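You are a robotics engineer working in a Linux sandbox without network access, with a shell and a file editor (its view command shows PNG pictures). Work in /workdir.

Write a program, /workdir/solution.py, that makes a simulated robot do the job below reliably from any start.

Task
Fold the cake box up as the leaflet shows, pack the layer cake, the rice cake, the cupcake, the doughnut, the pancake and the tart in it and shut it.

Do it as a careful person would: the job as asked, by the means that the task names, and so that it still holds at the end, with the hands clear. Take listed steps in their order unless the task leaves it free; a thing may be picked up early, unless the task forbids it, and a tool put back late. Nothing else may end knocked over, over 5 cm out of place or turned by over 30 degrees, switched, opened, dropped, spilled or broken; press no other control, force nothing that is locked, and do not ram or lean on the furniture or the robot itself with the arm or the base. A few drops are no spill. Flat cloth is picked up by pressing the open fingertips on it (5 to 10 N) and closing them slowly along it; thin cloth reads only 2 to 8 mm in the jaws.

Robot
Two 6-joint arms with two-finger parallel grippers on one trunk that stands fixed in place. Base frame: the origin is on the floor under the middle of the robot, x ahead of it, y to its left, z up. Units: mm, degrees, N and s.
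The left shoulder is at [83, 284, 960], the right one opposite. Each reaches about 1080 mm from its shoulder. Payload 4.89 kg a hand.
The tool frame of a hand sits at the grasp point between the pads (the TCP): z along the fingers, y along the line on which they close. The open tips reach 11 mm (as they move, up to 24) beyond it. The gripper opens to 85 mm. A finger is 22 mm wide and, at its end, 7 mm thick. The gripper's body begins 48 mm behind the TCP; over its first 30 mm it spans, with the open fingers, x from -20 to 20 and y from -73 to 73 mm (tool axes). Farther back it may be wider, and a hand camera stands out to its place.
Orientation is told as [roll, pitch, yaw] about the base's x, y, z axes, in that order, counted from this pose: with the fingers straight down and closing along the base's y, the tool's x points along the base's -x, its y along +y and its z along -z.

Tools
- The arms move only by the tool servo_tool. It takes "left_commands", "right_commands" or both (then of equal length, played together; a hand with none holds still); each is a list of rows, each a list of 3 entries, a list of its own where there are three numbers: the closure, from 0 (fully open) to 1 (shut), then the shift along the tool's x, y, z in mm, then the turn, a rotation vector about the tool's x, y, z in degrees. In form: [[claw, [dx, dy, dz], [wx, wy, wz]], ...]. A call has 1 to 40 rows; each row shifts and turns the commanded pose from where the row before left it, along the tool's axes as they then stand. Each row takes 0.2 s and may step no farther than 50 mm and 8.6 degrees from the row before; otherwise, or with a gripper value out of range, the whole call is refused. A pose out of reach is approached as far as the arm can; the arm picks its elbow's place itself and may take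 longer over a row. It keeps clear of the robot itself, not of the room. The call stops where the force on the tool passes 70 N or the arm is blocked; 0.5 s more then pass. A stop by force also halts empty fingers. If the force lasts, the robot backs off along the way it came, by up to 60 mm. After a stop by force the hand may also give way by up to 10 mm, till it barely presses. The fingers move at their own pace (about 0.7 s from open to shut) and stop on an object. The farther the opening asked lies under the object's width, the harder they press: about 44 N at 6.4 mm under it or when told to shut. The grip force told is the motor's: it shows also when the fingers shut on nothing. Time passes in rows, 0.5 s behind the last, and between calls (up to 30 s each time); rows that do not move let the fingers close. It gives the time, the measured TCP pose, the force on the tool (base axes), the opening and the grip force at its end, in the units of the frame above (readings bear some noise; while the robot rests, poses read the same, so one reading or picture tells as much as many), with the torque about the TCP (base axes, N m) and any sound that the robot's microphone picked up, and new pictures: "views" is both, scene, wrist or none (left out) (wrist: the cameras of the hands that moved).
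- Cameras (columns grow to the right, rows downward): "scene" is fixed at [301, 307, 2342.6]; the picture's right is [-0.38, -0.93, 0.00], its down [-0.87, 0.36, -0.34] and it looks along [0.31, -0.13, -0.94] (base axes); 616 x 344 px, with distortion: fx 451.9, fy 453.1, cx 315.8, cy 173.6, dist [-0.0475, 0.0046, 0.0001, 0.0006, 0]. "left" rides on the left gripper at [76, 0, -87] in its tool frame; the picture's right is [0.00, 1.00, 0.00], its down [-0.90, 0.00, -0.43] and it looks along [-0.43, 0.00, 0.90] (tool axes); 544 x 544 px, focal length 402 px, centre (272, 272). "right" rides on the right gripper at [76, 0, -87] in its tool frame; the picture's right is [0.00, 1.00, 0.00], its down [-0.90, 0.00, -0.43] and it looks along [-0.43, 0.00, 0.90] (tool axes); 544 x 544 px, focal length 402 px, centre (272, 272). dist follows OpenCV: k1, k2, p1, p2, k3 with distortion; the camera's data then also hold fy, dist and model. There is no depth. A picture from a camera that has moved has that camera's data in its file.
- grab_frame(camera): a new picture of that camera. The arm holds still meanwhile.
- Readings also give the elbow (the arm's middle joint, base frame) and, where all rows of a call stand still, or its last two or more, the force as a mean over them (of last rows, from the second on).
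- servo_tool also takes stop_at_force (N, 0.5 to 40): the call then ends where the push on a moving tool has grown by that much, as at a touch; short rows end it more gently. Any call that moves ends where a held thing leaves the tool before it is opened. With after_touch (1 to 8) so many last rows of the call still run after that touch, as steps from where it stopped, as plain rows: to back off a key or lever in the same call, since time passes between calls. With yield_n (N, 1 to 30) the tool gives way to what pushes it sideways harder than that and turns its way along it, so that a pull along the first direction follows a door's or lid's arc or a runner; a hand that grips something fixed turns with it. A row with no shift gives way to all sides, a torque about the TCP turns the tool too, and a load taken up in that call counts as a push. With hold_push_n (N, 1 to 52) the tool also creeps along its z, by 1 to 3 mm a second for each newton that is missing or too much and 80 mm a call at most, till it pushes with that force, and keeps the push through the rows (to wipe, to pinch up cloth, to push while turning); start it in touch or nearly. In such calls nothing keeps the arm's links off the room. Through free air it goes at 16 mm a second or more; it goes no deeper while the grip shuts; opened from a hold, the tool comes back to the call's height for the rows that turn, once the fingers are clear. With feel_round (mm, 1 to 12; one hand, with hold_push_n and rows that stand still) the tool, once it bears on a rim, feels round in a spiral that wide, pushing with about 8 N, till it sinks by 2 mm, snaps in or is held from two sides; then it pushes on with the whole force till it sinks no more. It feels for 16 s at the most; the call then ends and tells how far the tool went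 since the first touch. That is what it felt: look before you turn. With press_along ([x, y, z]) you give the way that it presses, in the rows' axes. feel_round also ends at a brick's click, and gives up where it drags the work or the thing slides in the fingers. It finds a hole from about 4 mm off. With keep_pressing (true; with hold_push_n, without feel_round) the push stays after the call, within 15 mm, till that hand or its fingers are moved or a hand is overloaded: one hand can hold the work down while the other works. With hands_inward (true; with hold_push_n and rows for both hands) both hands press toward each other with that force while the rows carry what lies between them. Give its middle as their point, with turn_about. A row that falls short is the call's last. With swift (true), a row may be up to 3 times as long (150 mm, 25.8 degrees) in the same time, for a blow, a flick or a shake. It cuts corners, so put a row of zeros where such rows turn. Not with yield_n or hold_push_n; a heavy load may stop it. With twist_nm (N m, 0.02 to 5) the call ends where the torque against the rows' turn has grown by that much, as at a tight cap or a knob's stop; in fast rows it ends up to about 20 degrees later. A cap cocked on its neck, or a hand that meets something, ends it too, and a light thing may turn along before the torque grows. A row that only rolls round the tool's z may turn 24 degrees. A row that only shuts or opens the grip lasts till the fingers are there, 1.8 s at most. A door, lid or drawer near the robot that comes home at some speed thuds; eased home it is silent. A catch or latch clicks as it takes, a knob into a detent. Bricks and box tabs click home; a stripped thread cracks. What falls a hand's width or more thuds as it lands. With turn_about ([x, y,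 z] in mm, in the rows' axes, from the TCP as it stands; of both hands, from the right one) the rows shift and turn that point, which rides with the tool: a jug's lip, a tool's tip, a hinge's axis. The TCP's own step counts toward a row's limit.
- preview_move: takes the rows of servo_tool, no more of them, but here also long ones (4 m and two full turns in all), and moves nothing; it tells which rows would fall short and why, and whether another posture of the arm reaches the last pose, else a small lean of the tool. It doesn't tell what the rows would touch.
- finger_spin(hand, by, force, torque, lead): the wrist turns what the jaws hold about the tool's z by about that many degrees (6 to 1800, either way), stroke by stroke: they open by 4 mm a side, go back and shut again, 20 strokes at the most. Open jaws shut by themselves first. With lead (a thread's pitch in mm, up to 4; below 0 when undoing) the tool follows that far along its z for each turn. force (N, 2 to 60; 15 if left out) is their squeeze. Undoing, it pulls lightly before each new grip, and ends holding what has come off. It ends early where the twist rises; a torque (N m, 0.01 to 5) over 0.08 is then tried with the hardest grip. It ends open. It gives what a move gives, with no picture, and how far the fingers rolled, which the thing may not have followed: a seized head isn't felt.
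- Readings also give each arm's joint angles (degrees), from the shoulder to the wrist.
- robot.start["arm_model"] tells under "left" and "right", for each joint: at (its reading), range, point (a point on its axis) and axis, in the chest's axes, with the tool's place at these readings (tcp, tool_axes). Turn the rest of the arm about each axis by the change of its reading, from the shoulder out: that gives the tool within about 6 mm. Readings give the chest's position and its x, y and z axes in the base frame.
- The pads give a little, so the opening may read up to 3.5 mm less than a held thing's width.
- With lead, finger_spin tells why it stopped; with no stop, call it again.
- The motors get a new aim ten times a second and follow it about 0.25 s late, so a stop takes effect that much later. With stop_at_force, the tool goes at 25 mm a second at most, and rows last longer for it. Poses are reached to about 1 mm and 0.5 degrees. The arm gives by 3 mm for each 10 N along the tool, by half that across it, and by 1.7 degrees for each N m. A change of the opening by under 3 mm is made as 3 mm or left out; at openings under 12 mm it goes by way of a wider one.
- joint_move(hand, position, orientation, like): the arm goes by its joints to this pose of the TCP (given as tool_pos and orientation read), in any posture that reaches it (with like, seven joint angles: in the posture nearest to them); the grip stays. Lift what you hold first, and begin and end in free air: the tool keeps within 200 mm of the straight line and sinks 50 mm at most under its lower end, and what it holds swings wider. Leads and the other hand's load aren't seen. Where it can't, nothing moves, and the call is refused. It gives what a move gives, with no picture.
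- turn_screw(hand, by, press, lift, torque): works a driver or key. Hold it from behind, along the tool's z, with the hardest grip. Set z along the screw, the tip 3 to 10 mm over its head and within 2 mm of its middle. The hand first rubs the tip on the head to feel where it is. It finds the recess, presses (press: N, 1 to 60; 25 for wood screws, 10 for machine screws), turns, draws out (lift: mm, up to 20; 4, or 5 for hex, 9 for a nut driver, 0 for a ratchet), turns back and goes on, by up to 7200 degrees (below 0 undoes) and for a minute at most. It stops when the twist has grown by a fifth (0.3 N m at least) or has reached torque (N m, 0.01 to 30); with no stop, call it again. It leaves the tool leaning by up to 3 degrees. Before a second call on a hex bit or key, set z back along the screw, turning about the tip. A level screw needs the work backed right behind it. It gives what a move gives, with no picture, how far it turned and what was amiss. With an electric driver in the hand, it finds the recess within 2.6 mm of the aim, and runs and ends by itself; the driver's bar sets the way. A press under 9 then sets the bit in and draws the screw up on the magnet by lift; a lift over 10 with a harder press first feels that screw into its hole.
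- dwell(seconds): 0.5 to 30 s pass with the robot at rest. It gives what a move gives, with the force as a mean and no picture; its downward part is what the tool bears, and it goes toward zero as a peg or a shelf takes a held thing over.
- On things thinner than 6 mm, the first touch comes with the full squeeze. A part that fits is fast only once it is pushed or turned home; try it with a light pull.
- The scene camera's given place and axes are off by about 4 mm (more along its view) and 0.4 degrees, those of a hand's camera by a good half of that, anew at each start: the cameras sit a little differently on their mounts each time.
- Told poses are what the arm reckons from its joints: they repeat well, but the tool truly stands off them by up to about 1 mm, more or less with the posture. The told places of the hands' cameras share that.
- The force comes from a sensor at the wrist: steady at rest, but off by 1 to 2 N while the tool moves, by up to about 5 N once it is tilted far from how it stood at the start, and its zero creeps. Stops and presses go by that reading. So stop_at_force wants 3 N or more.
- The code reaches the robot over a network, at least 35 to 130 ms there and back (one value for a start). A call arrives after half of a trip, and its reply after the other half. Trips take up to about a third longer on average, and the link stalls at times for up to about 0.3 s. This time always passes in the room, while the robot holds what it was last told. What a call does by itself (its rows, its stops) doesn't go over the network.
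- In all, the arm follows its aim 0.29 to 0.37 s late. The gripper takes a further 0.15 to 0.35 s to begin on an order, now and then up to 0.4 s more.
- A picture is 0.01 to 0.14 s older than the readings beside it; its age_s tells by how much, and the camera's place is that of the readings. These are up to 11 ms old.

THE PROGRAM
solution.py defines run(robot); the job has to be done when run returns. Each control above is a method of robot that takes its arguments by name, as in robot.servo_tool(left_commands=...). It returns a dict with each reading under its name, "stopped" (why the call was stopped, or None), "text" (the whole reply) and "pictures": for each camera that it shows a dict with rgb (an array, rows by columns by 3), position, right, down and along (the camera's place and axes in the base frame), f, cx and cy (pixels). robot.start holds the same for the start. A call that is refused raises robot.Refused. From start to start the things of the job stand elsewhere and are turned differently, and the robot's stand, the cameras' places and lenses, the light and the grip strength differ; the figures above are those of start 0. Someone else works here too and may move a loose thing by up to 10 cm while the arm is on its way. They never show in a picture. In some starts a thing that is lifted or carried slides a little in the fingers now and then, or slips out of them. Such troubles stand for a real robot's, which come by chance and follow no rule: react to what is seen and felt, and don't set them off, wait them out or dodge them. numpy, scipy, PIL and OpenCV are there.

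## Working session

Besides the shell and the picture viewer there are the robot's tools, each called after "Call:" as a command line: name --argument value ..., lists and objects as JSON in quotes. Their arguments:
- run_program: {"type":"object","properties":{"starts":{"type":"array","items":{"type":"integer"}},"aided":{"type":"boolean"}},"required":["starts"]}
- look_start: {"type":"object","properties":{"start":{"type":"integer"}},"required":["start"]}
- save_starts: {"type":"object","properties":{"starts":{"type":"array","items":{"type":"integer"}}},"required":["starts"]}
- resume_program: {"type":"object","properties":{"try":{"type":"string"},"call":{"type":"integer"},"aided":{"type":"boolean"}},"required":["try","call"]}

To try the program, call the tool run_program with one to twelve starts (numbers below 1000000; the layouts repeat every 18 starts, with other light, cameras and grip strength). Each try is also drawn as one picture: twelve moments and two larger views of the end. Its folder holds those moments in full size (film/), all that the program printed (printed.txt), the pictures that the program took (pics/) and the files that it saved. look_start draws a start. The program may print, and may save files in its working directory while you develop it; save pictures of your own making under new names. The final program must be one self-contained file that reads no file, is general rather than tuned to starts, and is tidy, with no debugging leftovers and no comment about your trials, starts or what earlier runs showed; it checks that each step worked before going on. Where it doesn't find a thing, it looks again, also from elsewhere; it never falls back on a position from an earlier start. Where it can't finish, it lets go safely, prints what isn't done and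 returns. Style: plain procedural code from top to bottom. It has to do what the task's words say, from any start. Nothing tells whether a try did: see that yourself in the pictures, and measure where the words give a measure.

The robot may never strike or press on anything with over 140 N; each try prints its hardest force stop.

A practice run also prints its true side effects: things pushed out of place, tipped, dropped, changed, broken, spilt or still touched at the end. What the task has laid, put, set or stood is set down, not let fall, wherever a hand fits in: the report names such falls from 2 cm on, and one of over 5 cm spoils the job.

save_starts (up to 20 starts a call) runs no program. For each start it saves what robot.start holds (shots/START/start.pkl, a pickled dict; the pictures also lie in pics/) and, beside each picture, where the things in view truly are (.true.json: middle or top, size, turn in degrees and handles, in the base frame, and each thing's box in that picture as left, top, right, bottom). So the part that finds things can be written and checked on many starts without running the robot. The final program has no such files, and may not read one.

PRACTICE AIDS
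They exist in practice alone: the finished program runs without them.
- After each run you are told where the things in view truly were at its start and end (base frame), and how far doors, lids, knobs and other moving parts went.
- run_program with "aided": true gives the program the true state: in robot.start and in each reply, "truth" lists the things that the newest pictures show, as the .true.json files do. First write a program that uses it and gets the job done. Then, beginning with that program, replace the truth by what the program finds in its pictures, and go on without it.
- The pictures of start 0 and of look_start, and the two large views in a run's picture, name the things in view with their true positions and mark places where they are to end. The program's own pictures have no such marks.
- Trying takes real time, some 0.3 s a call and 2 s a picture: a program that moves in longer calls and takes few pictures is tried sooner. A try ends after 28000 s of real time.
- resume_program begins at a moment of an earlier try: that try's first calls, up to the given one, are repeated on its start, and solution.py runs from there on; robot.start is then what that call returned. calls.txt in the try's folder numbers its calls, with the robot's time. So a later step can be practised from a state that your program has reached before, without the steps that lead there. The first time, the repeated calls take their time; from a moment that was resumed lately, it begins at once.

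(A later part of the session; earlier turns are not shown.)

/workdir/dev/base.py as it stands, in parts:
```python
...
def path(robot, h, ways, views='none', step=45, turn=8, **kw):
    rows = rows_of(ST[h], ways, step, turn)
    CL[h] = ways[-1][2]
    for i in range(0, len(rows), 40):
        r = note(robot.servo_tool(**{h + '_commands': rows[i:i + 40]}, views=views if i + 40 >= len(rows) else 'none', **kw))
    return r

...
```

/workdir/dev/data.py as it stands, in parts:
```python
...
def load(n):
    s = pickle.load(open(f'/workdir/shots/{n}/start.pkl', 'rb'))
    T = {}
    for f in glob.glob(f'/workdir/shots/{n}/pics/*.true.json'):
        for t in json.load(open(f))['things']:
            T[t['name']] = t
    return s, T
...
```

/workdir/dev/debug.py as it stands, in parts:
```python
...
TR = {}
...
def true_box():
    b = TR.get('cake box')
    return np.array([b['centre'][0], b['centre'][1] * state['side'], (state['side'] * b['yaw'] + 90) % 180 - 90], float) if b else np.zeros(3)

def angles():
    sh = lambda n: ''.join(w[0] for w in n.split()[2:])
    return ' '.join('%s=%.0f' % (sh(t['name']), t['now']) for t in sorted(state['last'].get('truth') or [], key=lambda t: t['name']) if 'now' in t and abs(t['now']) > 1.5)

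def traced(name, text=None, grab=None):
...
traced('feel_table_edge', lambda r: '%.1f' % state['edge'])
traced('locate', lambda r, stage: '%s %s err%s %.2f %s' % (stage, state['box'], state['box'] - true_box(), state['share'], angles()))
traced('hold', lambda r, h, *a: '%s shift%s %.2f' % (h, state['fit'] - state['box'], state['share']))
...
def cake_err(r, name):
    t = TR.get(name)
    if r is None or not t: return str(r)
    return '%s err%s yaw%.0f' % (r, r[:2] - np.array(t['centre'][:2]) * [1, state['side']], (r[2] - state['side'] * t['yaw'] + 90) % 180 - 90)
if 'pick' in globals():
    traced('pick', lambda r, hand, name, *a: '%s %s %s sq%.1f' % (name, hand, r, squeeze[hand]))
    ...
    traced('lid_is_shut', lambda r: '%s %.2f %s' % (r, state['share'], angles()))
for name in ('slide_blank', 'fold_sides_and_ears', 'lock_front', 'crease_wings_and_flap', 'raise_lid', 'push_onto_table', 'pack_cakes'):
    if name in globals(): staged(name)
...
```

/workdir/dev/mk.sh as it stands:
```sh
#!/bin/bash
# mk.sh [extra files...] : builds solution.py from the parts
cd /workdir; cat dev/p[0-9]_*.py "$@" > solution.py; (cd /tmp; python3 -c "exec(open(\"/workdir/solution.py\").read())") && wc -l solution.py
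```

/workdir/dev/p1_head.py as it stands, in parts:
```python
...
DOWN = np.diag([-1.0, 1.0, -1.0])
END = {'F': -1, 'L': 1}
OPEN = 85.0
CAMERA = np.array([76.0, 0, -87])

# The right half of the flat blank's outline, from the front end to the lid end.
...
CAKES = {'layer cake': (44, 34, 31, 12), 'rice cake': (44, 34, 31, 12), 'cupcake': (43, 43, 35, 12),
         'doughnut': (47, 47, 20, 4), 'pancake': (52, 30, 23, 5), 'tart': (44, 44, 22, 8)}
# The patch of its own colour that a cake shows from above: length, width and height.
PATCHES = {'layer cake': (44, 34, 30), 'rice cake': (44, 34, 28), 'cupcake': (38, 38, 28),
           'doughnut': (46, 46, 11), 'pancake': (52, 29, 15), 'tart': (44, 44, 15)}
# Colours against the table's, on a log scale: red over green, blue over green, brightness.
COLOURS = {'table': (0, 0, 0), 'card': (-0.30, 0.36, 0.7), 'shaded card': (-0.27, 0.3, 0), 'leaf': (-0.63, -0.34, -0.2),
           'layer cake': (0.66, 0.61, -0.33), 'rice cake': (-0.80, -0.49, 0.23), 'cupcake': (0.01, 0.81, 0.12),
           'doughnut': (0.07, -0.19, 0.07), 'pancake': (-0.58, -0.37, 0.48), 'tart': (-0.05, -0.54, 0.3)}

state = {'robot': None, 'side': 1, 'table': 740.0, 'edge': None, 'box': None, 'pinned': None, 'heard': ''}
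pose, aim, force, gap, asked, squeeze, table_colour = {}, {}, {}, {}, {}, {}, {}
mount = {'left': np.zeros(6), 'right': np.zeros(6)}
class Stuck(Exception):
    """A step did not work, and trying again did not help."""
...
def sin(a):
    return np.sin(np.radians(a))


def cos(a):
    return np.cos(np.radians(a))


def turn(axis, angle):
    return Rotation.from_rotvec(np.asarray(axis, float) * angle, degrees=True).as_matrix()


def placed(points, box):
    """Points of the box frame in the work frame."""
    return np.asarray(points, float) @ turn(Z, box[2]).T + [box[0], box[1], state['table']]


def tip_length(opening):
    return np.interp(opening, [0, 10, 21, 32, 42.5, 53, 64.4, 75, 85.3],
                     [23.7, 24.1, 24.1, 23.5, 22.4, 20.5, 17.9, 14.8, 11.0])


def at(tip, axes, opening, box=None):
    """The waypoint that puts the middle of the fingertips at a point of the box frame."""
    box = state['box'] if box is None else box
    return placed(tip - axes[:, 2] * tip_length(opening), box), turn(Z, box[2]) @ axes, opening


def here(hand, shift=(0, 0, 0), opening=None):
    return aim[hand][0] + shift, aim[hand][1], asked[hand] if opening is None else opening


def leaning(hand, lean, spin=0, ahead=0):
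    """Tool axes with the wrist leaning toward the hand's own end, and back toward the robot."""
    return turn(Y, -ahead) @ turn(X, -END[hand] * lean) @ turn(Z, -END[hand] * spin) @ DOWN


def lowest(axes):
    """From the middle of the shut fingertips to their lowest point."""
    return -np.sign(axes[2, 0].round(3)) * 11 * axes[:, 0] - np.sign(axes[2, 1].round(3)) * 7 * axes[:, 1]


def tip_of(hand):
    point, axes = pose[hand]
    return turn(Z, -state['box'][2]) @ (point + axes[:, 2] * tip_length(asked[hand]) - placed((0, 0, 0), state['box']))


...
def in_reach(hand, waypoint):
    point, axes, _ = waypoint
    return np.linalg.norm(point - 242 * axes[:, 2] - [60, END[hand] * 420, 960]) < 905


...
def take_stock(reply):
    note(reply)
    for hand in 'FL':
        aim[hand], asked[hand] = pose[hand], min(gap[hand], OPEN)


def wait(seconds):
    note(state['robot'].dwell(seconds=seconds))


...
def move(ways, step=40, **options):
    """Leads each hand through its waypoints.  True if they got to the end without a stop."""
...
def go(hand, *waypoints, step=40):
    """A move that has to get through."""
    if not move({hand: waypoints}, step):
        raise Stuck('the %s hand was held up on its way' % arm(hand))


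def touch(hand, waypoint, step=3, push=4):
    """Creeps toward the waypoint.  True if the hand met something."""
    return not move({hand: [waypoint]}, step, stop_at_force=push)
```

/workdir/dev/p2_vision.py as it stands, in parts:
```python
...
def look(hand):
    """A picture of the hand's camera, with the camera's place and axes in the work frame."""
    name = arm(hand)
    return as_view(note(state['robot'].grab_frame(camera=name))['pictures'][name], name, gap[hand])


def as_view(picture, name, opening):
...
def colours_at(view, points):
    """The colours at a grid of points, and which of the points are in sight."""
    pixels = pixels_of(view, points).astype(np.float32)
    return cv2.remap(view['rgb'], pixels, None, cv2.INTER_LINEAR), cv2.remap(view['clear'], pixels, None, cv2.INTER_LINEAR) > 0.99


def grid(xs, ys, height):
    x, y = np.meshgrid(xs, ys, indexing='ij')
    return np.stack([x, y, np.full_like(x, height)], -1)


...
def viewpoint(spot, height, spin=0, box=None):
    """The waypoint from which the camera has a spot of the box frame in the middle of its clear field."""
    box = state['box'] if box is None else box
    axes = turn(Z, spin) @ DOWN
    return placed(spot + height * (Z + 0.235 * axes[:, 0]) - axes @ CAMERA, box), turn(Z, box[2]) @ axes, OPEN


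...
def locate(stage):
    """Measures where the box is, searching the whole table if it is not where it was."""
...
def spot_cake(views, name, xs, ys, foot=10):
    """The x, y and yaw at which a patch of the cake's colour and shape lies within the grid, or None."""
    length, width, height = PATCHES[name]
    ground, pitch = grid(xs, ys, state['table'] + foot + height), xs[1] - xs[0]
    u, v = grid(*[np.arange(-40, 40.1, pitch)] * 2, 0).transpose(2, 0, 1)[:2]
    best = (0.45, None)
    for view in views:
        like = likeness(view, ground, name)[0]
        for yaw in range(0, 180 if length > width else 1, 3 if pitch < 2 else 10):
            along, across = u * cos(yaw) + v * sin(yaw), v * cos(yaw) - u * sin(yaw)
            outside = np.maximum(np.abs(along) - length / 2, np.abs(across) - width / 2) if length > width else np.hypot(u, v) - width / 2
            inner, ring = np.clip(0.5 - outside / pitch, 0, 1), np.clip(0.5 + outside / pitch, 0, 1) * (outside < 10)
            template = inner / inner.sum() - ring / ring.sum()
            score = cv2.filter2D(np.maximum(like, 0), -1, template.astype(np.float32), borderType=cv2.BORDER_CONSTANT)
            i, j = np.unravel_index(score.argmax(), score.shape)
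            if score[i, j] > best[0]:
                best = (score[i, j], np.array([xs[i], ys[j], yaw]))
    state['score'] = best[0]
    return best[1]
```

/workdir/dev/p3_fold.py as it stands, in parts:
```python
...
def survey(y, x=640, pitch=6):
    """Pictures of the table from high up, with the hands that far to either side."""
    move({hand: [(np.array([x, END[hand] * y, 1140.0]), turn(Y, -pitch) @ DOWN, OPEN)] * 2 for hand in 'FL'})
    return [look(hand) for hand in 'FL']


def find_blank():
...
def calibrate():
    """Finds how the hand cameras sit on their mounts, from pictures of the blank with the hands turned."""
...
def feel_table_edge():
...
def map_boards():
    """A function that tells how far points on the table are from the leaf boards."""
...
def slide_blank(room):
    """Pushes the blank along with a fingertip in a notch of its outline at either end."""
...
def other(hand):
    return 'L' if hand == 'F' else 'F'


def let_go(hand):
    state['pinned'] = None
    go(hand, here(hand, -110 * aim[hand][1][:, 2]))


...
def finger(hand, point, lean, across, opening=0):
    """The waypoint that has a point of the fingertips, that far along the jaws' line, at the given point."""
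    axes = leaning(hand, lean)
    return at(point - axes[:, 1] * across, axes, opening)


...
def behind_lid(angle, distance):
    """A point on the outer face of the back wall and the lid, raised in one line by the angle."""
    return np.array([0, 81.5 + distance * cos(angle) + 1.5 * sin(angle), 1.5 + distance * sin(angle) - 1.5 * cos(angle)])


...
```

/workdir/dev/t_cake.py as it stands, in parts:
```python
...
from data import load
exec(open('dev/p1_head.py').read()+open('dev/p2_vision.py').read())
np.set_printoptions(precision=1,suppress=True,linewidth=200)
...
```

View /workdir/runs/038_start0/film.png

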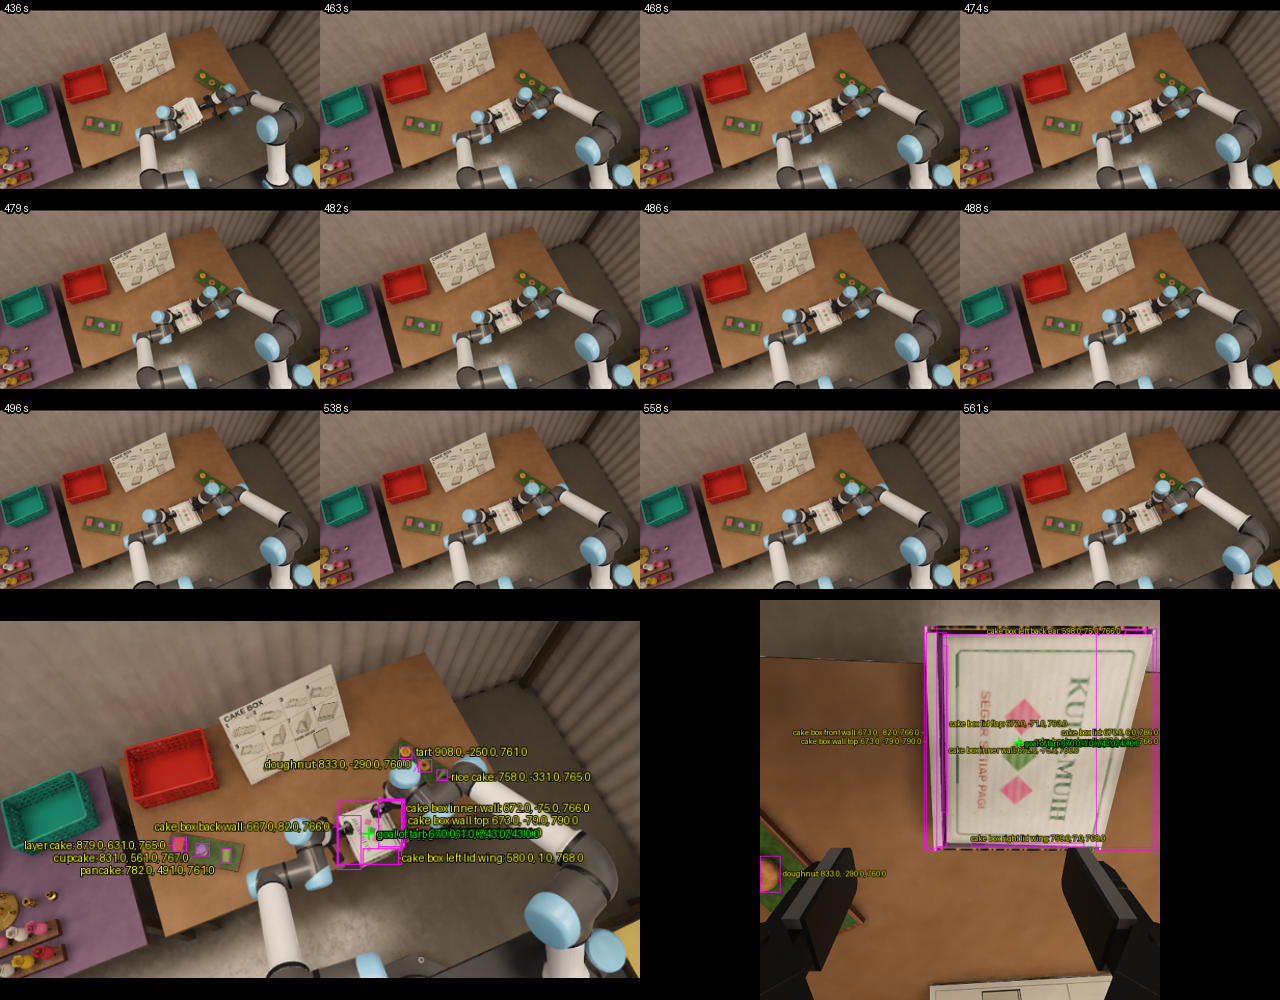

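```bash
cd /workdir; cat dev/data.py; cat > dev/t_reach.py <<'E'
import sys; sys.path.insert(0,'dev')
from data import load
exec(open('dev/p1_head.py').read())
for n in range(18):
    s,T=load(n); side=1 if abs(T['cake box']['yaw'])<90 else -1
    out=[]
    for name,(l,w,h,g) in CAKES.items():
        t=T[name]; c=np.array(t['centre'],float)*[1,side,1]; yaw=(side*t['yaw']+90)%180-90
        hand='L' if c[1]>0 else 'F'
        rad=np.degrees(np.arctan2(c[1]-END[hand]*420,c[0]-60))
        def d(yaw,a):
            ax=turn(Z,yaw)@turn(Y,-a)@DOWN
            return max(np.linalg.norm(np.array([c[0],c[1],z])-264*ax[:,2]-[60,END[hand]*420,960]) for z in (760,825))
        if l==w: yaw=rad
        a=next((a for a in (0,10,20,30,40) if d(yaw,a)<905),None)
        a2=next((a for a in (0,10,20,30,40) if d((yaw)%180-90,a)<905),None)
        out.append('%s%s(%.0f,%.0f)y%.0f d%.0f a%s%s'%(name[:3],hand,c[0],c[1],yaw,d(0,0),a,'' if a==0 or l==w else '/%s'%a2))
    print(n,side,' '.join(o for o in out if not o.endswith('a0')))
E
python3 dev/t_reach.py
```

```text
import pickle, json, glob, numpy as np, cv2
def load(n):
    s = pickle.load(open(f'/workdir/shots/{n}/start.pkl', 'rb'))
    T = {}
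    for f in glob.glob(f'/workdir/shots/{n}/pics/*.true.json'):
        for t in json.load(open(f))['things']:
            T[t['name']] = t
    return s, T
def project(p, pts):
    d = pts - p['position']
    z = d @ p['along']
    return np.stack([p['cx'] + p['f'] * (d @ p['right']) / z, p['cy'] + p['f'] * (d @ p['down']) / z], -1)
def runpic(path):
    p = json.load(open(path[:-4] + '.json'))
    p = {k: np.array(v) if isinstance(v, list) else v for k, v in p.items()}
    p['rgb'] = cv2.imread(path)[..., ::-1].copy()
    return p
0 1 
1 -1 tarL(967,296)y-8 d924 a10
2 -1 
3 -1 ricL(963,575)y-41 d925 a10/10
4 -1 
5 1 tarF(975,-455)y-2 d925 a10
6 -1 
7 -1 
8 -1 
9 -1 
10 1 
11 1 
12 -1 
13 -1 ricL(1038,536)y60 d993 a40/30 douL(959,566)y9 d920 a10
14 -1 
15 -1 
16 1 
17 -1 
```

```bash
cd /workdir; cat > dev/p4_pack.py <<'E'


# ---------------------------------------------------------------- packing

def find_cake(name, views):
    """Where the cake is.  If the views do not show it, they are replaced by views from other places."""
    for station in ((380, 660), (520, 720), (240, 720), (450, 560), (140, 620), None):
        spot = spot_cake(views, name, np.arange(state['edge'], 1120, 2), np.arange(-750, 750, 2.0))
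        if spot is not None:
            return spot
        if station:
            views[:] = survey(*station)
    raise Stuck('the %s was not found' % name)


def plan_rows(spots):
    """Each cake's hand and its x in that hand's row: the widest in the middle, the farthest at the far side."""
    names, plan = sorted(spots, key=lambda name: spots[name][1]), {}
    for hand, row in (('F', names[:3]), ('L', names[3:])):
        middle = max(row, key=lambda name: CAKES[name][1])
        near, far = sorted(set(row) - {middle}, key=lambda name: spots[name][0])
        plan[near], plan[far] = (hand, CAKES[near][0] / 2 - 75), (hand, 75 - CAKES[far][0] / 2)
        plan[middle] = (hand, (CAKES[near][0] - CAKES[far][0]) / 2)
    return plan


def plan_grasp(hand, name, spot, x):
    """The most upright grasp in reach: its frame on the table, its axes, the width in the jaws and the place in the box."""
    length, width = CAKES[name][:2]
    if length == width:
        ways = [(np.degrees(np.arctan2(spot[1] - END[hand] * 420, spot[0] - 60)), width)]
    else:
        ways = [(spot[2], width), (spot[2] + 90, length)][:2 if length < 48 else 1]
    for ahead in (0, 10, 20, 30, 40):
        for yaw, across in ways:
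            frame, axes = np.array([spot[0], spot[1], (yaw + 90) % 180 - 90]), leaning(hand, 0, 0, ahead)
            place = np.array([x, across / 2 - 48 if hand == 'F' else (60 if abs(x) < 20 else 52) - across / 2, 0])
            if in_reach(hand, at(CARRY * Z, axes, 0, frame)) and in_reach(hand, at(place + CARRY * Z, axes, 0)):
                return frame, axes, across, place
    raise Stuck('the %s is out of reach' % name)


def travel(hand, waypoint):
    """Goes to the waypoint, high over the open lid if that lies in between."""
    start, end = (in_box(point)[1] for point in (aim[hand][0], waypoint[0]))
    over = [(placed((0, y, 255), state['box']), *waypoint[1:]) for y in (180, 310) if min(start, end) < y < max(start, end)]
    go(hand, *(over if start < end else over[::-1]), waypoint, step=30)


def holding(hand):
    return squeeze[hand] > 0.6


def pick(hand, name, spot, x):
    """Lifts the cake in a light grip.  Gives the ways to put it in the box and back, or None."""
    for attempt in range(4):
        frame, axes, across, place = plan_grasp(hand, name, spot, x)
        travel(hand, at(CARRY * Z, axes, across + 16, frame))
        aimed, spot = spot, spot_cake([look(hand)], name, spot[0] + np.arange(-130, 131), spot[1] + np.arange(-130, 131))
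        if spot is None:
            return None
        if np.linalg.norm(spot[:2] - aimed[:2]) < 5:
            break
    frame, axes, across, place = plan_grasp(hand, name, spot, x)
    above = lambda z, opening=across + 16: at(z * Z, axes, opening, frame)
    go(hand, above(CARRY), above(55))
    touch(hand, above(-3), push=3.5)
    foot = (tip_of(hand) + lowest(axes))[2]
    grip = max(CAKES[name][3], 2 - lowest(axes)[2])
    if foot < 15:
        go(hand, *[above(foot + grip)] * 2)
        for opening in across - np.arange(1, 14, 3):
            go(hand, *[above(foot + grip, opening)] * 5)
            if squeeze[hand] > 1.3:
                break
    go(hand, above(CARRY, asked[hand]), step=12)
    if holding(hand):
        state['carrying'] = hand
        return [(place + (3 + grip) * Z, axes, state['box']), ((foot + grip) * Z, axes, frame)]


def set_down(hand, tip, axes, frame):
    """Carries the cake to a place and lets go once it stands.  False if something is in the way there."""
    over = lambda z, opening: at(np.array([*tip[:2], z]), axes, opening, frame)
    travel(hand, over(CARRY, asked[hand]))
    if holding(hand):
        go(hand, over(tip[2] + 56, asked[hand]))
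        touch(hand, over(tip[2] - 1, asked[hand]), step=4)
        if tip_of(hand)[2] > tip[2] + 10:
            go(hand, over(CARRY, asked[hand]))
            return False
        go(hand, *[here(hand, opening=asked[hand] + 11)] * 6)
        go(hand, over(CARRY, asked[hand]), step=12)
    state['carrying'] = None
    return True


def in_place(name, view, place):
    spot = spot_cake([view], name, state['box'][0] + np.arange(-110, 111), state['box'][1] + np.arange(-100, 101), foot=3)
    return spot is not None and np.abs(in_box([*spot[:2], 0]) - place)[:2].max() < 9


def pack_cakes():
    views = []
    spots = {name: find_cake(name, views) for name in CAKES}
    plan = plan_rows(spots)
    locate('tray')
    for name, spot in spots.items():
        hand, x = plan[name]
        for attempt in range(5):
            go(other(hand), viewpoint(-330 * END[hand] * Y, 390))
            ways = pick(hand, name, spot, x)
            if ways and not set_down(hand, *ways[0]) and not set_down(hand, *ways[1]):
                raise Stuck('there is no room to set the %s down' % name)
            travel(hand, viewpoint(130 * END[hand] * Y, 390))
            views = list(locate('tray').values())
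            if ways and in_place(name, views[0], ways[0][0]):
                break
            spot = find_cake(name, views)
        else:
            raise Stuck('the %s would not go into the box' % name)


# ---------------------------------------------------------------- shutting

def on_lid(angle, distance, flap=0, down=0):
    """A point on the outer face of the lid, tipped forward on the upright back wall, or that far down its flap."""
    way = lambda a: np.array([0, cos(a), sin(a)])
    return (np.array([0, 81.5, 1.5]) + 48.2 * way(91) + distance * way(91 + angle)
            + down * way(91 + angle + flap) + 1.5 * way(1 + angle + flap))


def over_back_edge(angle, distance=48, z=32, spare=0):
    """The waypoint that has one finger on the lid and the other behind the back wall."""
    top, rear = on_lid(angle, distance), np.array([0, 83.0, z])
    lean = np.degrees(np.arctan2(top[2] - rear[2], rear[1] - top[1]))
    return at((top + rear) / 2 + spare * np.array([0, 0.75, 0.75]), leaning('L', lean), np.linalg.norm(rear - top) + spare)


def tip_lid_over():
    """One hand braces the front wall while the other brings the lid over, till its flap hangs before that wall."""
    brace = lambda y, z: at(np.array([0, y, z]), leaning('F', 45), 0)
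    back = lambda angle, distance: finger('L', behind_lid(angle, distance), 45, -7)
    go('F', brace(-140, 110), brace(-120, 20), brace(-90, 20))
    go('L', back(45, 350), back(15, 290), back(18, 176))
    go('L', *[back(a, np.interp(a, [50, 85], [176, 110])) for a in range(25, 91, 5)])
    go('L', *[finger('L', on_lid(a, 55), np.interp(a, [10, 70], [45, 20]), -7) for a in range(5, 61, 5)], step=5)
    go('L', over_back_edge(58, 50, 34, 4), over_back_edge(58, 50, 34), step=2)
    go('L', over_back_edge(62, 48, 34), over_back_edge(68), step=3)
    go('F', brace(-140, 20))


def tuck_flap():
    """Bends the flap in behind the front wall while the lid comes down, and presses the lid home."""
    def push(angle, flap, down, higher):
        point = on_lid(angle, 153, flap, down)
        return at(np.array([0, point[1] - 11, max(point[2] + higher, 58)]), leaning('F', 0, 90), 0)

    go('F', at(np.array([0, -150, 75]), leaning('F', 0, 90), 0))
    go('F', *[push(68, flap, 38, np.interp(flap, [75, 100], [-8, 2])) for flap in (48, 75, 90, 100, 106, 106)], step=3)
    for angle in (72, 76, 80):
        move({'L': [over_back_edge(angle + 2, 48, 30)], 'F': [push(angle, 100, 28, 0)]}, step=3)
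    go('F', here('F', -15 * Y), step=5)
    press = lambda y, z: at(np.array([0, y, z]), leaning('F', 15, 90), 0)
    go('F', press(-100, 100), press(-58, 90))
    go('F', *[press(-58, 49)] * 4, step=3)
    let_go('L')
    go('F', *[press(-58, 49)] * 10, press(-58, 60), step=3)
    let_go('F')


def lid_is_shut():
    """Measures the lid's height from the shift of its print between two pictures."""
    go('L', viewpoint(330 * Y, 390))
    views = []
    for y in (-100, 40):
        go('F', *[viewpoint(y * Y, 340)] * 2)
        views.append(look('F'))

    def match(z):
        points = placed(grid(np.arange(-70, 70.0), np.arange(-65, 0.0), z), state['box'])
        return np.corrcoef([colours_at(view, points)[0][..., 1].ravel() for view in views])[0, 1]

    height = max(range(10, 130), key=match)
    state['lid'] = (height, match(height))
    return 42 <= height <= 54 and match(height) > 0.7


def shut_lid():
    for attempt in range(3):
        locate('tray')
        tip_lid_over()
        tuck_flap()
        wait(5)
        if lid_is_shut():
            return
    raise Stuck('the lid would not stay shut')
E
cat > dev/p5_run.py <<'E'


# ---------------------------------------------------------------- the job

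def withdraw():
    """Sets down what is carried, opens the fingers and backs both hands off."""
    state['pinned'] = None
    for hand in 'FL':
        if state['carrying'] == hand:
            touch(hand, here(hand, (state['table'] + 25 - aim[hand][0][2]) * Z), step=4)
        opening = min(gap[hand] + 12 * (gap[hand] > 3), OPEN)
        move({hand: [here(hand, opening=opening)] * 5 + [here(hand, -100 * aim[hand][1][:, 2], opening)]}, step=15)


def bring_blank_to_edge():
    find_blank()
    calibrate()
    feel_table_edge()
    slide_blank(map_boards())


def run(robot):
    state['robot'] = robot
    take_stock(robot.start)
    steps = [('bringing the flat box to hand', bring_blank_to_edge), ('folding the sides and ears', fold_sides_and_ears),
             ('locking the front wall', lock_front), ('creasing the wings and flap', crease_wings_and_flap),
             ('raising the lid', raise_lid), ('pushing the box onto the table', push_onto_table),
             ('packing the cakes', pack_cakes), ('shutting the box', shut_lid)]
    for number, (_, step) in enumerate(steps):
        try:
            step()
        except (Stuck, robot.Refused) as trouble:
            print('Stopped: %s. Not done: %s.' % (trouble, ', '.join(name for name, _ in steps[number:])))
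            return withdraw()
    print('The box is folded, packed and shut.')
E
python3 - <<'E'
import re
p='dev/p1_head.py'; s=open(p).read()
s=s.replace("OPEN = 85.0\n","OPEN = 85.0\nCARRY = 85.0\n")
s=s.replace("""'doughnut': (47, 47, 20, 4), 'pancake': (52, 30, 23, 5), 'tart': (44, 44, 22, 8)}""","""'doughnut': (47, 47, 20, 6), 'pancake': (52, 30, 23, 6), 'tart': (44, 44, 22, 9)}""")
s=s.replace("""# The patch of its own colour that a cake shows from above: length, width and height.
PATCHES = {'layer cake': (44, 34, 30), 'rice cake': (44, 34, 28), 'cupcake': (38, 38, 28),
           'doughnut': (46, 46, 11), 'pancake': (52, 29, 15), 'tart': (44, 44, 15)}""","""# The patch of its own colour that a cake shows from above: length, width, height and the width of its hole.
PATCHES = {'layer cake': (44, 34, 30, 0), 'rice cake': (44, 34, 28, 0), 'cupcake': (38, 38, 28, 0),
           'doughnut': (46, 46, 11, 14), 'pancake': (52, 29, 15, 0), 'tart': (44, 44, 15, 28)}""")
s=s.replace("'pinned': None, 'heard': ''}","'pinned': None, 'carrying': None,\n         'heard': ''}")
s=s.replace('''def tip_length(''','''def in_box(point):
    return turn(Z, -state['box'][2]) @ (point - placed((0, 0, 0), state['box']))


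def tip_length(''')
s=s.replace("""    return turn(Z, -state['box'][2]) @ (point + axes[:, 2] * tip_length(asked[hand]) - placed((0, 0, 0), state['box']))""","""    return in_box(point + axes[:, 2] * tip_length(asked[hand]))""")
open(p,'w').write(s)
p='dev/p2_vision.py'; s=open(p).read()
s=s.replace("length, width, height = PATCHES[name]","length, width, height, hole = PATCHES[name]")
s=s.replace("""            inner, ring = np.clip(0.5 - outside / pitch, 0, 1), np.clip(0.5 + outside / pitch, 0, 1) * (outside < 10)
""","""            inner = np.clip(0.5 - outside / pitch, 0, 1) * (np.hypot(u, v) >= hole / 2)
            ring = np.clip(0.5 + outside / pitch, 0, 1) * (outside < 10)
""")
open(p,'w').write(s)
p='dev/debug.py'; s=open(p).read()
a=s.index("if 'pick' in globals():"); b=s.index("for name in ('slide_blank'")
s=s[:a]+'''_spot = spot_cake
def spot_cake(views, name, xs, ys, **k):
    r = _spot(views, name, xs, ys, **k)
    if len(xs) == 261: print('  seen', name[:5], cake_err(r, name), '%.2f' % state['score'])
    state['spot'] = r
    return r
traced('pick', lambda r, hand, name, *a: '%s %s %s gap%.1f sq%.1f' % (name, hand, r and (r[0][0], r[1][0][2].round(1)), gap[hand], squeeze[hand]))
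traced('in_place', lambda r, name, view, place: '%s %s %.2f seen%s true%s' % (name, r, state['score'], state['spot'] is not None and (in_box([*state['spot'][:2], 0]) - place)[:2], name in TR and (in_box(np.array(TR[name]['centre']) * [1, state['side'], 1]) - [*place[:2], 0], TR[name]['tilt'])))
traced('lid_is_shut', lambda r: '%s %s %s' % (r, state['lid'], angles()))
traced('tip_lid_over', lambda r: angles())
traced('tuck_flap', lambda r: angles())
traced('withdraw', lambda r: angles())
'''+s[b:]
s=s.replace("traced('locate', lambda r, stage: '%s %s err%s %.2f %s' % (stage, state['box'], state['box'] - true_box(), state['share'], angles()))","traced('locate', lambda r, stage: '%s %s err%s %.2f %s' % (stage, state['box'], state['box'] - true_box(), state['share'], angles() if stage != 'tray' or not state.get('tray') else '', ) + str(state.update(tray=stage == 'tray') or ''))")
open(p,'w').write(s)
E
python3 dev/t_cake.py | cut -c1-700; dev/mk.sh dev/debug.py
```

```text
doughnut 1:10,-1,0/0.65 5:-2,0,0/0.72 10:7,1,0/0.73 11:2,3,0/0.82 15:1,-1,0/0.87 24:1,-3,0/0.70 36:1,-2,0/0.63 37:6,-1,0/0.65
tart 1:7,0,0/0.78 2:-1,0,0/0.86 4:0,0,0/0.82 5:-7,1,0/0.72 8:-7,0,0/0.78 10:5,1,0/0.78 11:0,2,0/0.89 15:-1,-2,0/0.85 16:-2,0,0/0.76 18:0,-2,0/0.78 20:-1,2,0/0.81 36:-2,0,0/0.84 37:5,-2,0/0.76
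layer cake 2:-2,0,4/0.90 6:-3,-2,5/0.90 7:-1,0,-1/0.92 11:0,-1,4/0.90 13:5,-2,2/0.91 14:1,-3,1/0.94 16:1,1,-2/0.92 19:2,1,5/0.91 20:0,-4,4/0.91 23:-5,-2,-3/0.89 30:-1,0,0/0.92 31:3,2,2/0.94 32:-1,1,1/0.87 37:0,1,-5/0.91
cupcake 2:-2,-2,0/0.89 7:-3,-1,0/0.91 13:2,-3,0/0.93 19:0,3,0/0.89 27:-3,-1,0/0.91 30:-4,-2,0/0.88 31:0,1,0/0.92
pancake 4:0,-2,0/0.85 7:2,1,6/0.70 11:1,0,1/0.92 13:6,0,-1/0.86 17:0,3,-1/0.86 19:2,6,2/0.91 23:-1,3,4/0.88 26:5,5,5/0.82 27:1,1,1/0.83 29:1,2,1/0.91 30:0,-2,-3/0.91 31:4,4,-1/0.91 33:-3,2,1/0.73
rice cake 5:-1,-1,-4/0.88 7:-5,3,3/0.81 10:6,1,-6/0.87 11:2,2,-2/0.90 12:-2,0,-3/0.88 17:-3,1,7/0.86 24:1,-3,3/0.89 25:-1,3,3/0.84 35:-3,-1,-3/0.85 36:0,-1,2/0.84 37:6,-4,3/0.83
1118 solution.py
numpy/_core/fromnumeric.py:3860: RuntimeWarning: Mean of empty slice.
  return _methods._mean(a, axis=axis, dtype=dtype,
numpy/_core/_methods.py:136: RuntimeWarning: invalid value encountered in divide
  ret = um.true_divide(
```

Call:
run_program --starts '[0,1]' --aided true

```text
start 0: the program crashed; ended at 727 s after 361 calls; force stops 0; side effects: kuih rice broken; picture: runs/046_start0/film.png
truly, at the start (base frame, mm): cake box middle [842.0, 8.0, 741.0], turned 17.0 degrees; layer cake middle [879.0, 631.0, 765.0], turned 155.0 degrees; cake box inside top [841.0, 10.0, 743.0], turned 17.0 degrees; rice cake middle [758.0, -331.0, 765.0], turned -52.0 degrees; cupcake middle [831.0, 561.0, 767.0], turned 143.0 degrees; doughnut middle [833.0, -290.0, 760.0], turned -64.0 degrees; pancake middle [782.0, 491.0, 761.0], turned 158.0 degrees; tart middle [908.0, -250.0, 761.0], turned -49.0 degrees; cake box lid flap middle [751.0, 297.0, 741.0], turned to 0.0 degrees (shut 90.0, open 0.0); cake box left lid wing middle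 [674.0, 175.0, 741.0], turned to 0.0 degrees (shut 90.0, open 0.0); cake box lid middle [780.0, 205.0, 741.0], turned to 0.0 degrees (shut 90.0, open 0.0); leaf board middle [831.0, 561.0, 745.0], turned 148.0 degrees; cake box right lid wing middle [885.0, 241.0, 741.0], turned to 0.0 degrees (shut 90.0, open 0.0); cake box left back ear middle [695.0, 72.0, 741.0], turned to 0.0 degrees (shut 90.0, open 0.0); cake box back wall middle [810.0, 109.0, 741.0], turned to -0.0 degrees (shut 90.0, open 0.0)
truly, at the end (base frame, mm): cake box middle [706.0, -57.0, 741.0], turned 0.0 degrees; layer cake middle [761.0, -23.0, 758.0], turned -180.0 degrees; cake box inside top [706.0, -55.0, 743.0], turned 0.0 degrees; rice cake middle [655.0, -89.0, 758.0], turned 15.0 degrees; cupcake middle [831.0, 561.0, 767.0], turned 143.0 degrees; doughnut middle [833.0, -290.0, 760.0], turned -64.0 degrees; pancake middle [782.0, 491.0, 761.0], turned 158.0 degrees; tart middle [908.0, -250.0, 761.0], turned -49.0 degrees; cake box lid flap middle [706.0, 188.0, 881.0], turned to 48.4 degrees (shut 90.0, open 0.0); cake box left lid wing middle [617.0, 116.0, 832.0], turned to 99.6 degrees (shut 90.0, open 0.0); cake box lid middle [706.0, 125.0, 816.0], turned to -0.4 degrees (shut 90.0, open 0.0); cake box right lid wing middle [795.0, 117.0, 832.0], turned to 99.0 degrees (shut 90.0, open 0.0); cake box wall top middle [707.0, -135.0, 789.0], turned to 92.0 degrees (shut 90.0, open 0.0); cake box left side middle [610.0, -57.0, 766.0], turned to 89.5 degrees (shut 90.0, open 0.0); cake box front wall middle [707.0, -139.0, 766.0], turned to 89.4 degrees (shut 90.0, open 0.0); cake box inner wall middle [707.0, -132.0, 766.0], turned to 87.1 degrees (shut 90.0, open 0.0)
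truly, parts that move: cake box lid flap turns from 90 (shut) to 0 (open) degrees: 0 at the start, 0 to 92.8 on the way, 48.4 at the end; cake box left lid wing turns from 90 (shut) to 0 (open) degrees: 0 at the start, -0.5 to 169.6 on the way, 99.6 at the end; cake box lid turns from 90 (shut) to 0 (open) degrees: 0 at the start, -0.4 to 0.2 on the way, -0.4 at the end; cake box right lid wing turns from 90 (shut) to 0 (open) degrees: 0 at the start, 0 to 168.7 on the way, 99 at the end; cake box left back ear turns from 90 (shut) to 0 (open) degrees: 0 at the start, -27.9 to 164.4 on the way, 97.3 at the end; cake box back wall turns from 90 (shut) to 0 (open) degrees: -0 at the start, -0.1 to 38.8 on the way, 37 at the end; cake box left front ear turns from 90 (shut) to 0 (open) degrees: -0 at the start, -27.9 to 154 on the way, 89.6 at the end; cake box left side turns from 90 (shut) to 0 (open) degrees: 0 at the start, -0.1 to 146.6 on the way, 89.5 at the end
7.    0.5] err[-0.1  0.   0.5] 0.69 
  seen layer [877.2 632.  156. ] err[-1.8  1. ] yaw1 0.95
pick #215 layer cake L (array([53., 35., 15.]), np.float64(21.6)) gap29.2 sq2.9
locate #224 tray [705.9 -57.1   0.4] err[-0.1 -0.1  0.4] 0.68 
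in_place #224 layer cake True 0.94 seen[ 3.2 -1.4] true(array([ 2.3, -1.3, 18. ]), 0)
  seen rice  [ 759.2 -331.   129. ] err[1.2 0. ] yaw1 0.92
pick #233 rice cake F (array([-53., -31.,  15.]), np.float64(22.0)) gap29.2 sq3.0
locate #242 tray [706.  -57.1   0.4] err[ 0.  -0.1  0.4] 0.69 
in_place #242 rice cake False 0.45 seenFalse true(array([-0.2,  0.5, 18. ]), 0)
  seen rice  [650.2 -87.    3. ] err[-2.8  1. ] yaw3 0.77
pick #266 rice cake F (array([-53., -31.,  15.]), np.float64(21.1)) gap29.5 sq3.1
locate #275 tray [705.9 -57.3   0.4] err[-0.1 -0.3  0.4] 0.69 
in_place #275 rice cake False 0.45 seenFalse true(array([ 0.9,  0.7, 18. ]), 0)
  seen rice  [652.2 -88.    3. ] err[-1.8  0. ] yaw3 0.81
pick #304 rice cake F (array([-53., -31.,  15.]), np.float64(21.8)) gap21.2 sq1.9
locate #314 tray [706.3 -57.5   0.3] err[ 0.3 -0.5  0.3] 0.71 
in_place #314 rice cake False 0.45 seenFalse true(array([ 1.5,  0.8, 18. ]), 0)
  seen rice  [654.2 -90.   15. ] err[-0.8 -2. ] yaw14 0.52
pick #342 rice cake F None gap21.2 sq0.1
locate #346 tray [706.  -57.2   0.4] err[ 0.  -0.2  0.4] 0.68 
Traceback (most recent call last):
  File "solution.py", line 1001, in run
    step()
    ~~~~^^
  File "solution.py", line 1048, in g
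    r = f(*a, **k)
  File "solution.py", line 892, in pack_cakes
    spot = find_cake(name, views)
  File "solution.py", line 786, in find_cake
    raise Stuck('the %s was not found' % name)
<run_path>.Stuck: the rice cake was not found

During handling of the above exception, another exception occurred:

Traceback (most recent call last):
  File "solution.py", line 1114, in run
    (resumed if 'resumed' in globals() else _run)(Counted(robot))
    ~~~~~~~~~~~~~~~~~~~~~~~~~~~~~~~~~~~~~~~~~~~~~^^^^^^^^^^^^^^^^
  File "solution.py", line 1002, in run
    except (Stuck, robot.Refused) as trouble:
TypeError: catching classes that do not inherit from BaseException is not allowed

start 1: the program crashed; ended at 570 s after 253 calls; force stops 0; side effects: none; picture: runs/046_start1/film.png
truly, at the start (base frame, mm): cake box middle [784.0, 136.0, 741.0], turned 169.0 degrees; layer cake middle [862.0, 413.0, 765.0], turned 65.0 degrees; cake box inside top [783.0, 134.0, 743.0], turned 169.0 degrees; rice cake middle [798.0, -318.0, 765.0], turned -73.0 degrees; cupcake middle [792.0, 461.0, 767.0], turned 53.0 degrees; doughnut middle [882.0, -307.0, 760.0], turned -85.0 degrees; pancake middle [722.0, 510.0, 761.0], turned 68.0 degrees; tart middle [967.0, -296.0, 761.0], turned -70.0 degrees; cake box right front ear middle [685.0, 264.0, 741.0], turned to -0.0 degrees (shut 90.0, open 0.0); cake box right side middle [665.0, 158.0, 741.0], turned to 0.0 degrees (shut 90.0, open 0.0); cake box inner wall middle [813.0, 293.0, 741.0], turned to 0.0 degrees (shut 90.0, open 0.0); cake box wall top middle [808.0, 267.0, 741.0], turned to -0.0 degrees (shut 90.0, open 0.0); cake box front wall middle [803.0, 240.0, 741.0], turned to -0.0 degrees (shut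 90.0, open 0.0); leaf board middle [792.0, 461.0, 745.0], turned 58.0 degrees; cake box right back ear middle [646.0, 55.0, 741.0], turned to 0.0 degrees (shut 90.0, open 0.0); cake box lid flap middle [729.0, -161.0, 741.0], turned to 0.0 degrees (shut 90.0, open 0.0)
truly, at the end (base frame, mm): cake box middle [707.0, 79.0, 741.0], turned 179.0 degrees; layer cake middle [760.0, 110.0, 758.0], turned -1.0 degrees; cake box inside top [707.0, 78.0, 743.0], turned 179.0 degrees; rice cake middle [655.0, 47.0, 758.0], turned -1.0 degrees; cupcake middle [792.0, 461.0, 767.0], turned 53.0 degrees; doughnut middle [882.0, -307.0, 760.0], turned -85.0 degrees; pancake middle [722.0, 510.0, 761.0], turned 68.0 degrees; tart middle [967.0, -296.0, 761.0], turned -70.0 degrees; cake box lid flap middle [704.0, -171.0, 875.0], turned to 48.9 degrees (shut 90.0, open 0.0); cake box right lid wing middle [616.0, -96.0, 829.0], turned to 100.2 degrees (shut 90.0, open 0.0); cake box lid middle [705.0, -105.0, 812.0], turned to -1.0 degrees (shut 90.0, open 0.0); cake box left lid wing middle [793.0, -99.0, 829.0], turned to 100.0 degrees (shut 90.0, open 0.0); cake box wall top middle [708.0, 158.0, 789.0], turned to 93.6 degrees (shut 90.0, open 0.0); cake box right side middle [611.0, 81.0, 766.0], turned to 89.9 degrees (shut 90.0, open 0.0); cake box inner wall middle [708.0, 154.0, 765.0], turned to 85.6 degrees (shut 90.0, open 0.0); cake box front wall middle [708.0, 161.0, 766.0], turned to 89.4 degrees (shut 90.0, open 0.0)
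truly, parts that move: cake box right front ear turns from 90 (shut) to 0 (open) degrees: -0 at the start, -33.8 to 156.4 on the way, 89.6 at the end; cake box right side turns from 90 (shut) to 0 (open) degrees: 0 at the start, -0.2 to 148 on the way, 89.9 at the end; cake box inner wall turns from 90 (shut) to 0 (open) degrees: 0 at the start, 0 to 109 on the way, 85.6 at the end; cake box wall top turns from 90 (shut) to 0 (open) degrees: -0 at the start, -0 to 98.1 on the way, 93.6 at the end; cake box front wall turns from 90 (shut) to 0 (open) degrees: -0 at the start, -0 to 90.5 on the way, 89.4 at the end; cake box right back ear turns from 90 (shut) to 0 (open) degrees: 0 at the start, -33.8 to 165.5 on the way, 97.8 at the end; cake box lid flap turns from 90 (shut) to 0 (open) degrees: 0 at the start, 0 to 94.2 on the way, 48.9 at the end; cake box right lid wing turns from 90 (shut) to 0 (open) degrees: 0 at the start, -0.1 to 170.5 on the way, 100.2 at the end
ore #140 4.3 lbe=87 rbe=87 rlw=100 rs=90
pry_up #145 miss[2.6 0.  0. ] low0.3
bore #149 4.6 lbe=87 llw=100 ls=90 rbe=87 rlw=100
pry_up #154 miss[ 0.  -0.6  0. ] low0.3
bore #158 3.8 lbe=87 llw=100 ls=90 lf=49 rbe=87 rlw=100
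locate #163 tray [651.7 -68.3  -0.6] err[-1.3 -1.3  0.4] 0.68 fw=89 iw=86 lfe=90 lf=49 rfe=90 rlw=100 rs=90 wt=94
hold #167 F shift[-0.2  0.   0. ] 0.61
bore #172 1.3 fw=89 iw=86 lbe=94 lfe=90 ls=90 rfe=90 rs=90 wt=94
bore #177 1.1 fw=89 iw=86 lfe=90 ls=90 rbe=98 rfe=90 rs=90 wt=94
bore #185 1.6 fw=89 iw=86 lfe=90 ls=90 rbe=98 rfe=90 rs=90 wt=94
locate #190 tray [657.4 -82.7  -0.2] err[-0.6 -0.7 -0.2] 0.68 
locate #196 tray [706.2 -80.1   1.1] err[-0.8 -1.1  0.1] 0.69 
locate #202 tray [706.  -80.5   1. ] err[-1.  -1.5  0. ] 0.68 
  seen layer [ 863.1 -413.   114. ] err[1.1 0. ] yaw-1 0.95
pick #211 layer cake F (array([ 53., -31.,  15.]), np.float64(22.1)) gap29.9 sq2.1
locate #220 tray [706.3 -80.6   1.1] err[-0.7 -1.6  0.1] 0.68 
in_place #220 layer cake True 0.94 seen[ 1.4 -0. ] true(array([ 0.2,  0.6, 18. ]), 0)
  seen rice  [797.1 317.   72. ] err[-0.9 -1. ] yaw-1 0.92
pick #229 rice cake L (array([-53.,  35.,  15.]), np.float64(22.0)) gap29.5 sq2.0
locate #238 tray [706.3 -80.5   1.1] err[-0.7 -1.5  0.1] 0.63 
in_place #238 rice cake False 0.45 seenFalse true(array([ 2.3, -0.5, 18. ]), 0)
Traceback (most recent call last):
  File "solution.py", line 1001, in run
    step()
    ~~~~^^
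  File "solution.py", line 1048, in g
    r = f(*a, **k)
  File "solution.py", line 892, in pack_cakes
    spot = find_cake(name, views)
  File "solution.py", line 786, in find_cake
    raise Stuck('the %s was not found' % name)
<run_path>.Stuck: the rice cake was not found

During handling of the above exception, another exception occurred:

Traceback (most recent call last):
  File "solution.py", line 1114, in run
    (resumed if 'resumed' in globals() else _run)(Counted(robot))
    ~~~~~~~~~~~~~~~~~~~~~~~~~~~~~~~~~~~~~~~~~~~~~^^^^^^^^^^^^^^^^
  File "solution.py", line 1002, in run
    except (Stuck, robot.Refused) as trouble:
TypeError: catching classes that do not inherit from BaseException is not allowed
```

```bash
cd /workdir; cat runs/046_start0/printed.txt | head -48 | cut -c1-170; cat runs/046_start*/states.txt | grep push; cat > dev/views.py <<'E'
import pickle, sys
exec(open('/workdir/dev/p1_head.py').read()+open('/workdir/dev/p2_vision.py').read())
np.set_printoptions(precision=2,suppress=True,linewidth=200)
def load_views(run):
    V=pickle.load(open(f'/workdir/runs/{run}/views.pkl','rb'))
    for v in V:
        v['raw']=v['rgb']
        w=as_view({'rgb':v['rgb'],'cx':v['centre'][0]+.5,'cy':v['centre'][1]+.5,'position':np.zeros(3),'f':v['f'],'right':X,'down':Y,'along':Z},v['arm'],v['gap'])
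        v['rgb'],v['clear']=w['rgb'],w['clear']
    return V
def use(v):
    state['side']=v['side']; state['box']=v['box']; mount.update(v['mount']); table_colour.update(v['table'])
def true_of(v,name):
    t=v['truth'][name]; return np.array([t['centre'][0],t['centre'][1]*v['side'],t['yaw']*v['side']],float)
E
python3 - <<'E'
exec(open('/workdir/dev/views.py').read())
ims=[]
for run in ('046_start0','046_start1'):
    V=load_views(run)
    idx=[i for i,v in enumerate(V) if 'pack_cakes' in v['by'] and 'locate' in v['by']]
    v=V[idx[4]]; use(v); ims.append(v['raw'])
    for name in ('rice cake','layer cake'):
        c=true_of(v,name); col=colours_at(v,grid(c[0]+np.arange(-12,13,12.),c[1]+np.array([0.]),774))[0][:,0]
        l=np.log((col+4)/(table_colour[v['arm']]+4)); print(run,name,np.c_[l[:,0]-l[:,1],l[:,2]-l[:,1],l[:,1]].ravel(),COLOURS[name])
cv2.imwrite('/tmp/a.png',np.hstack(ims)[...,::-1])
E
```

```text
calibrate #13 [0.7 0.6 0.6] 0.98 L[ 3.  -0.3  2.5 -0.3  0.  -0.2] R[ 0.6 -1.1  1.2 -0.   0.  -0.2]
feel_tabl #17 600.2
locate #23 flat [843.1   8.7  17.6] err[1.1 0.7 0.6] 0.98 
locate #31 flat [641.8 -45.9   0.7] err[0.8 0.1 0.7] 0.97 
locate #34 flat [642.  -46.    0.7] err[1.  0.  0.7] 0.97 
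hold #38 L shift[ 0.5 -0.9 -0. ] 0.96
pry_up #43 miss[-1.2  0.   0. ] low-8.2
bore #47 11.1 lbe=-13 lfe=-13 ls=87
pry_up #57 miss[1.2 0.  0. ] low0.3
bore #61 10.3 lbe=-13 ls=87 rbe=-13 rfe=-13 rs=87
bore #66 0.9 lbe=-13 ls=87 rbe=-13 rfe=88 rs=81
bore #71 1.2 lbe=-13 lfe=86 ls=80 rbe=-13 rs=81
locate #76 walled [645.2 -44.1  -0.9] err[ 1.2 -0.1  0.1] 0.90 lbe=-13 lfe=86 ls=80 rfe=88
hold #80 F shift[ 0.3  1.3 -0. ] 0.92
bore #85 1.3 lfe=86 ls=80 rbe=88 rfe=88 rs=80
bore #90 2.6 lbe=86 lfe=86 ls=82 rfe=88 rs=80
locate #95 walled [646.4 -44.1  -0.8] err[ 1.4 -0.1  0.2] 0.90 lbe=86 lfe=86 ls=82 rfe=88
hold #99 L shift[ 0.7 -1.8 -0.2] 0.92
bore #113 5.2 fw=40 lbe=86 ls=88 rbe=88 rs=88 wt=53
pinch_fro #118 9.7 [ 3.5 -1.  -9. ] fw=90 iw=109 lbe=86 lfe=90 rbe=88 rfe=90 wt=71
   ! heard: click, click
press_tab #127 fw=89 iw=87 lbe=86 lfe=90 ls=89 rfe=90 rs=89 wt=92
locate #131 locked [650.6 -45.1  -0.6] err[ 1.6 -0.1  0.4] 0.95 fw=89 iw=87 lbe=86 lfe=90 ls=89 rfe=90 wt=92
hold #135 F shift[-0.3  1.1 -0.1] 0.93
pry_up #140 miss[0.5 0.  0. ] low-7.4
bore #144 4.1 lbe=86 llw=100 rbe=88 rs=89
pry_up #149 miss[2.2 0.  0. ] low0.0
bore #153 4.0 lbe=86 llw=100 rbe=88 rlw=99 rs=89
pry_up #158 miss[ 0.  -0.2  0. ] low-0.1
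bore #162 4.0 lbe=86 llw=100 lf=48 rbe=88 rlw=99 rs=89
locate #167 tray [649.9 -47.   -1. ] err[-1.1  0.   0. ] 0.67 fw=89 iw=87 lfe=90 llw=100 ls=89 lf=48 rfe=90 wt=92
hold #171 F shift[-0.2  0.  -0.1] 0.67
bore #176 1.4 fw=89 iw=87 lfe=90 ls=89 rbe=95 rfe=90 rs=89 wt=92
bore #181 0.8 fw=89 iw=87 lbe=97 lfe=90 ls=89 rfe=90 rs=89 wt=92
bore #189 1.6 fw=89 iw=87 lbe=97 lfe=90 ls=89 rfe=90 rs=89 wt=92
locate #194 tray [656.5 -57.6  -0.3] err[-0.5  0.4  0.7] 0.68 
locate #200 tray [705.8 -57.1   0.4] err[-0.2 -0.1  0.4] 0.69 
locate #206 tray [705.9 -57.    0.5] err[-0.1  0.   0.5] 0.69 
  seen layer [877.2 632.  156. ] err[-1.8  1. ] yaw1 0.95
pick #215 layer cake L (array([53., 35., 15.]), np.float64(21.6)) gap29.2 sq2.9
locate #224 tray [705.9 -57.1   0.4] err[-0.1 -0.1  0.4] 0.68 
in_place #224 layer cake True 0.94 seen[ 3.2 -1.4] true(array([ 2.3, -1.3, 18. ]), 0)
  seen rice  [ 759.2 -331.   129. ] err[1.2 0. ] yaw1 0.92
pick #233 rice cake F (array([-53., -31.,  15.]), np.float64(22.0)) gap29.2 sq3.0
locate #242 tray [706.  -57.1   0.4] err[ 0.  -0.1  0.4] 0.69 
in_place #242 rice cake False 0.45 seenFalse true(array([-0.2,  0.5, 18. ]), 0)
  seen rice  [650.2 -87.    3. ] err[-2.8  1. ] yaw3 0.77
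pick #266 rice cake F (array([-53., -31.,  15.]), np.float64(21.1)) gap29.5 sq3.1
STATE after push_onto_table call 200 t None {'side': 1, 'edge': 600.2, 'box': [705.8, -57.1, 0.4], 'mount': {'left': [2.98, -0.33, 2.49, -0.31, 0.04, -0.23], 'right': [0.6, -1.09, 1.22, -0.03, 0.02, -0.18]}, 'table': {'left': [134.0, 91.0, 59.0], 'right': [126.0, 85.0, 52.0]}}
STATE after push_onto_table call 196 t None {'side': -1, 'edge': 600.1, 'box': [706.2, -80.1, 1.1], 'mount': {'left': [1.31, 0.96, 1.76, 0.19, 0.1, 0.4], 'right': [-0.88, -2.16, 3.71, 0.24, 0.04, 0.3]}, 'table': {'left': [121.0, 89.0, 64.0], 'right': [117.0, 84.0, 58.0]}}
046_start0 rice cake [-0.56 -0.03  0.39 -0.61 -0.09  0.37 -0.64 -0.16  0.32] (-0.8, -0.49, 0.23)
046_start0 layer cake [ 0.69  0.63 -0.37  0.66  0.61 -0.33  0.71  0.62 -0.41] (0.66, 0.61, -0.33)
046_start1 rice cake [-0.6  -0.09  0.52 -0.62 -0.12  0.5  -0.64 -0.15  0.48] (-0.8, -0.49, 0.23)
046_start1 layer cake [ 0.64  0.59 -0.22  0.66  0.6  -0.25  0.69  0.6  -0.28] (0.66, 0.61, -0.33)
```

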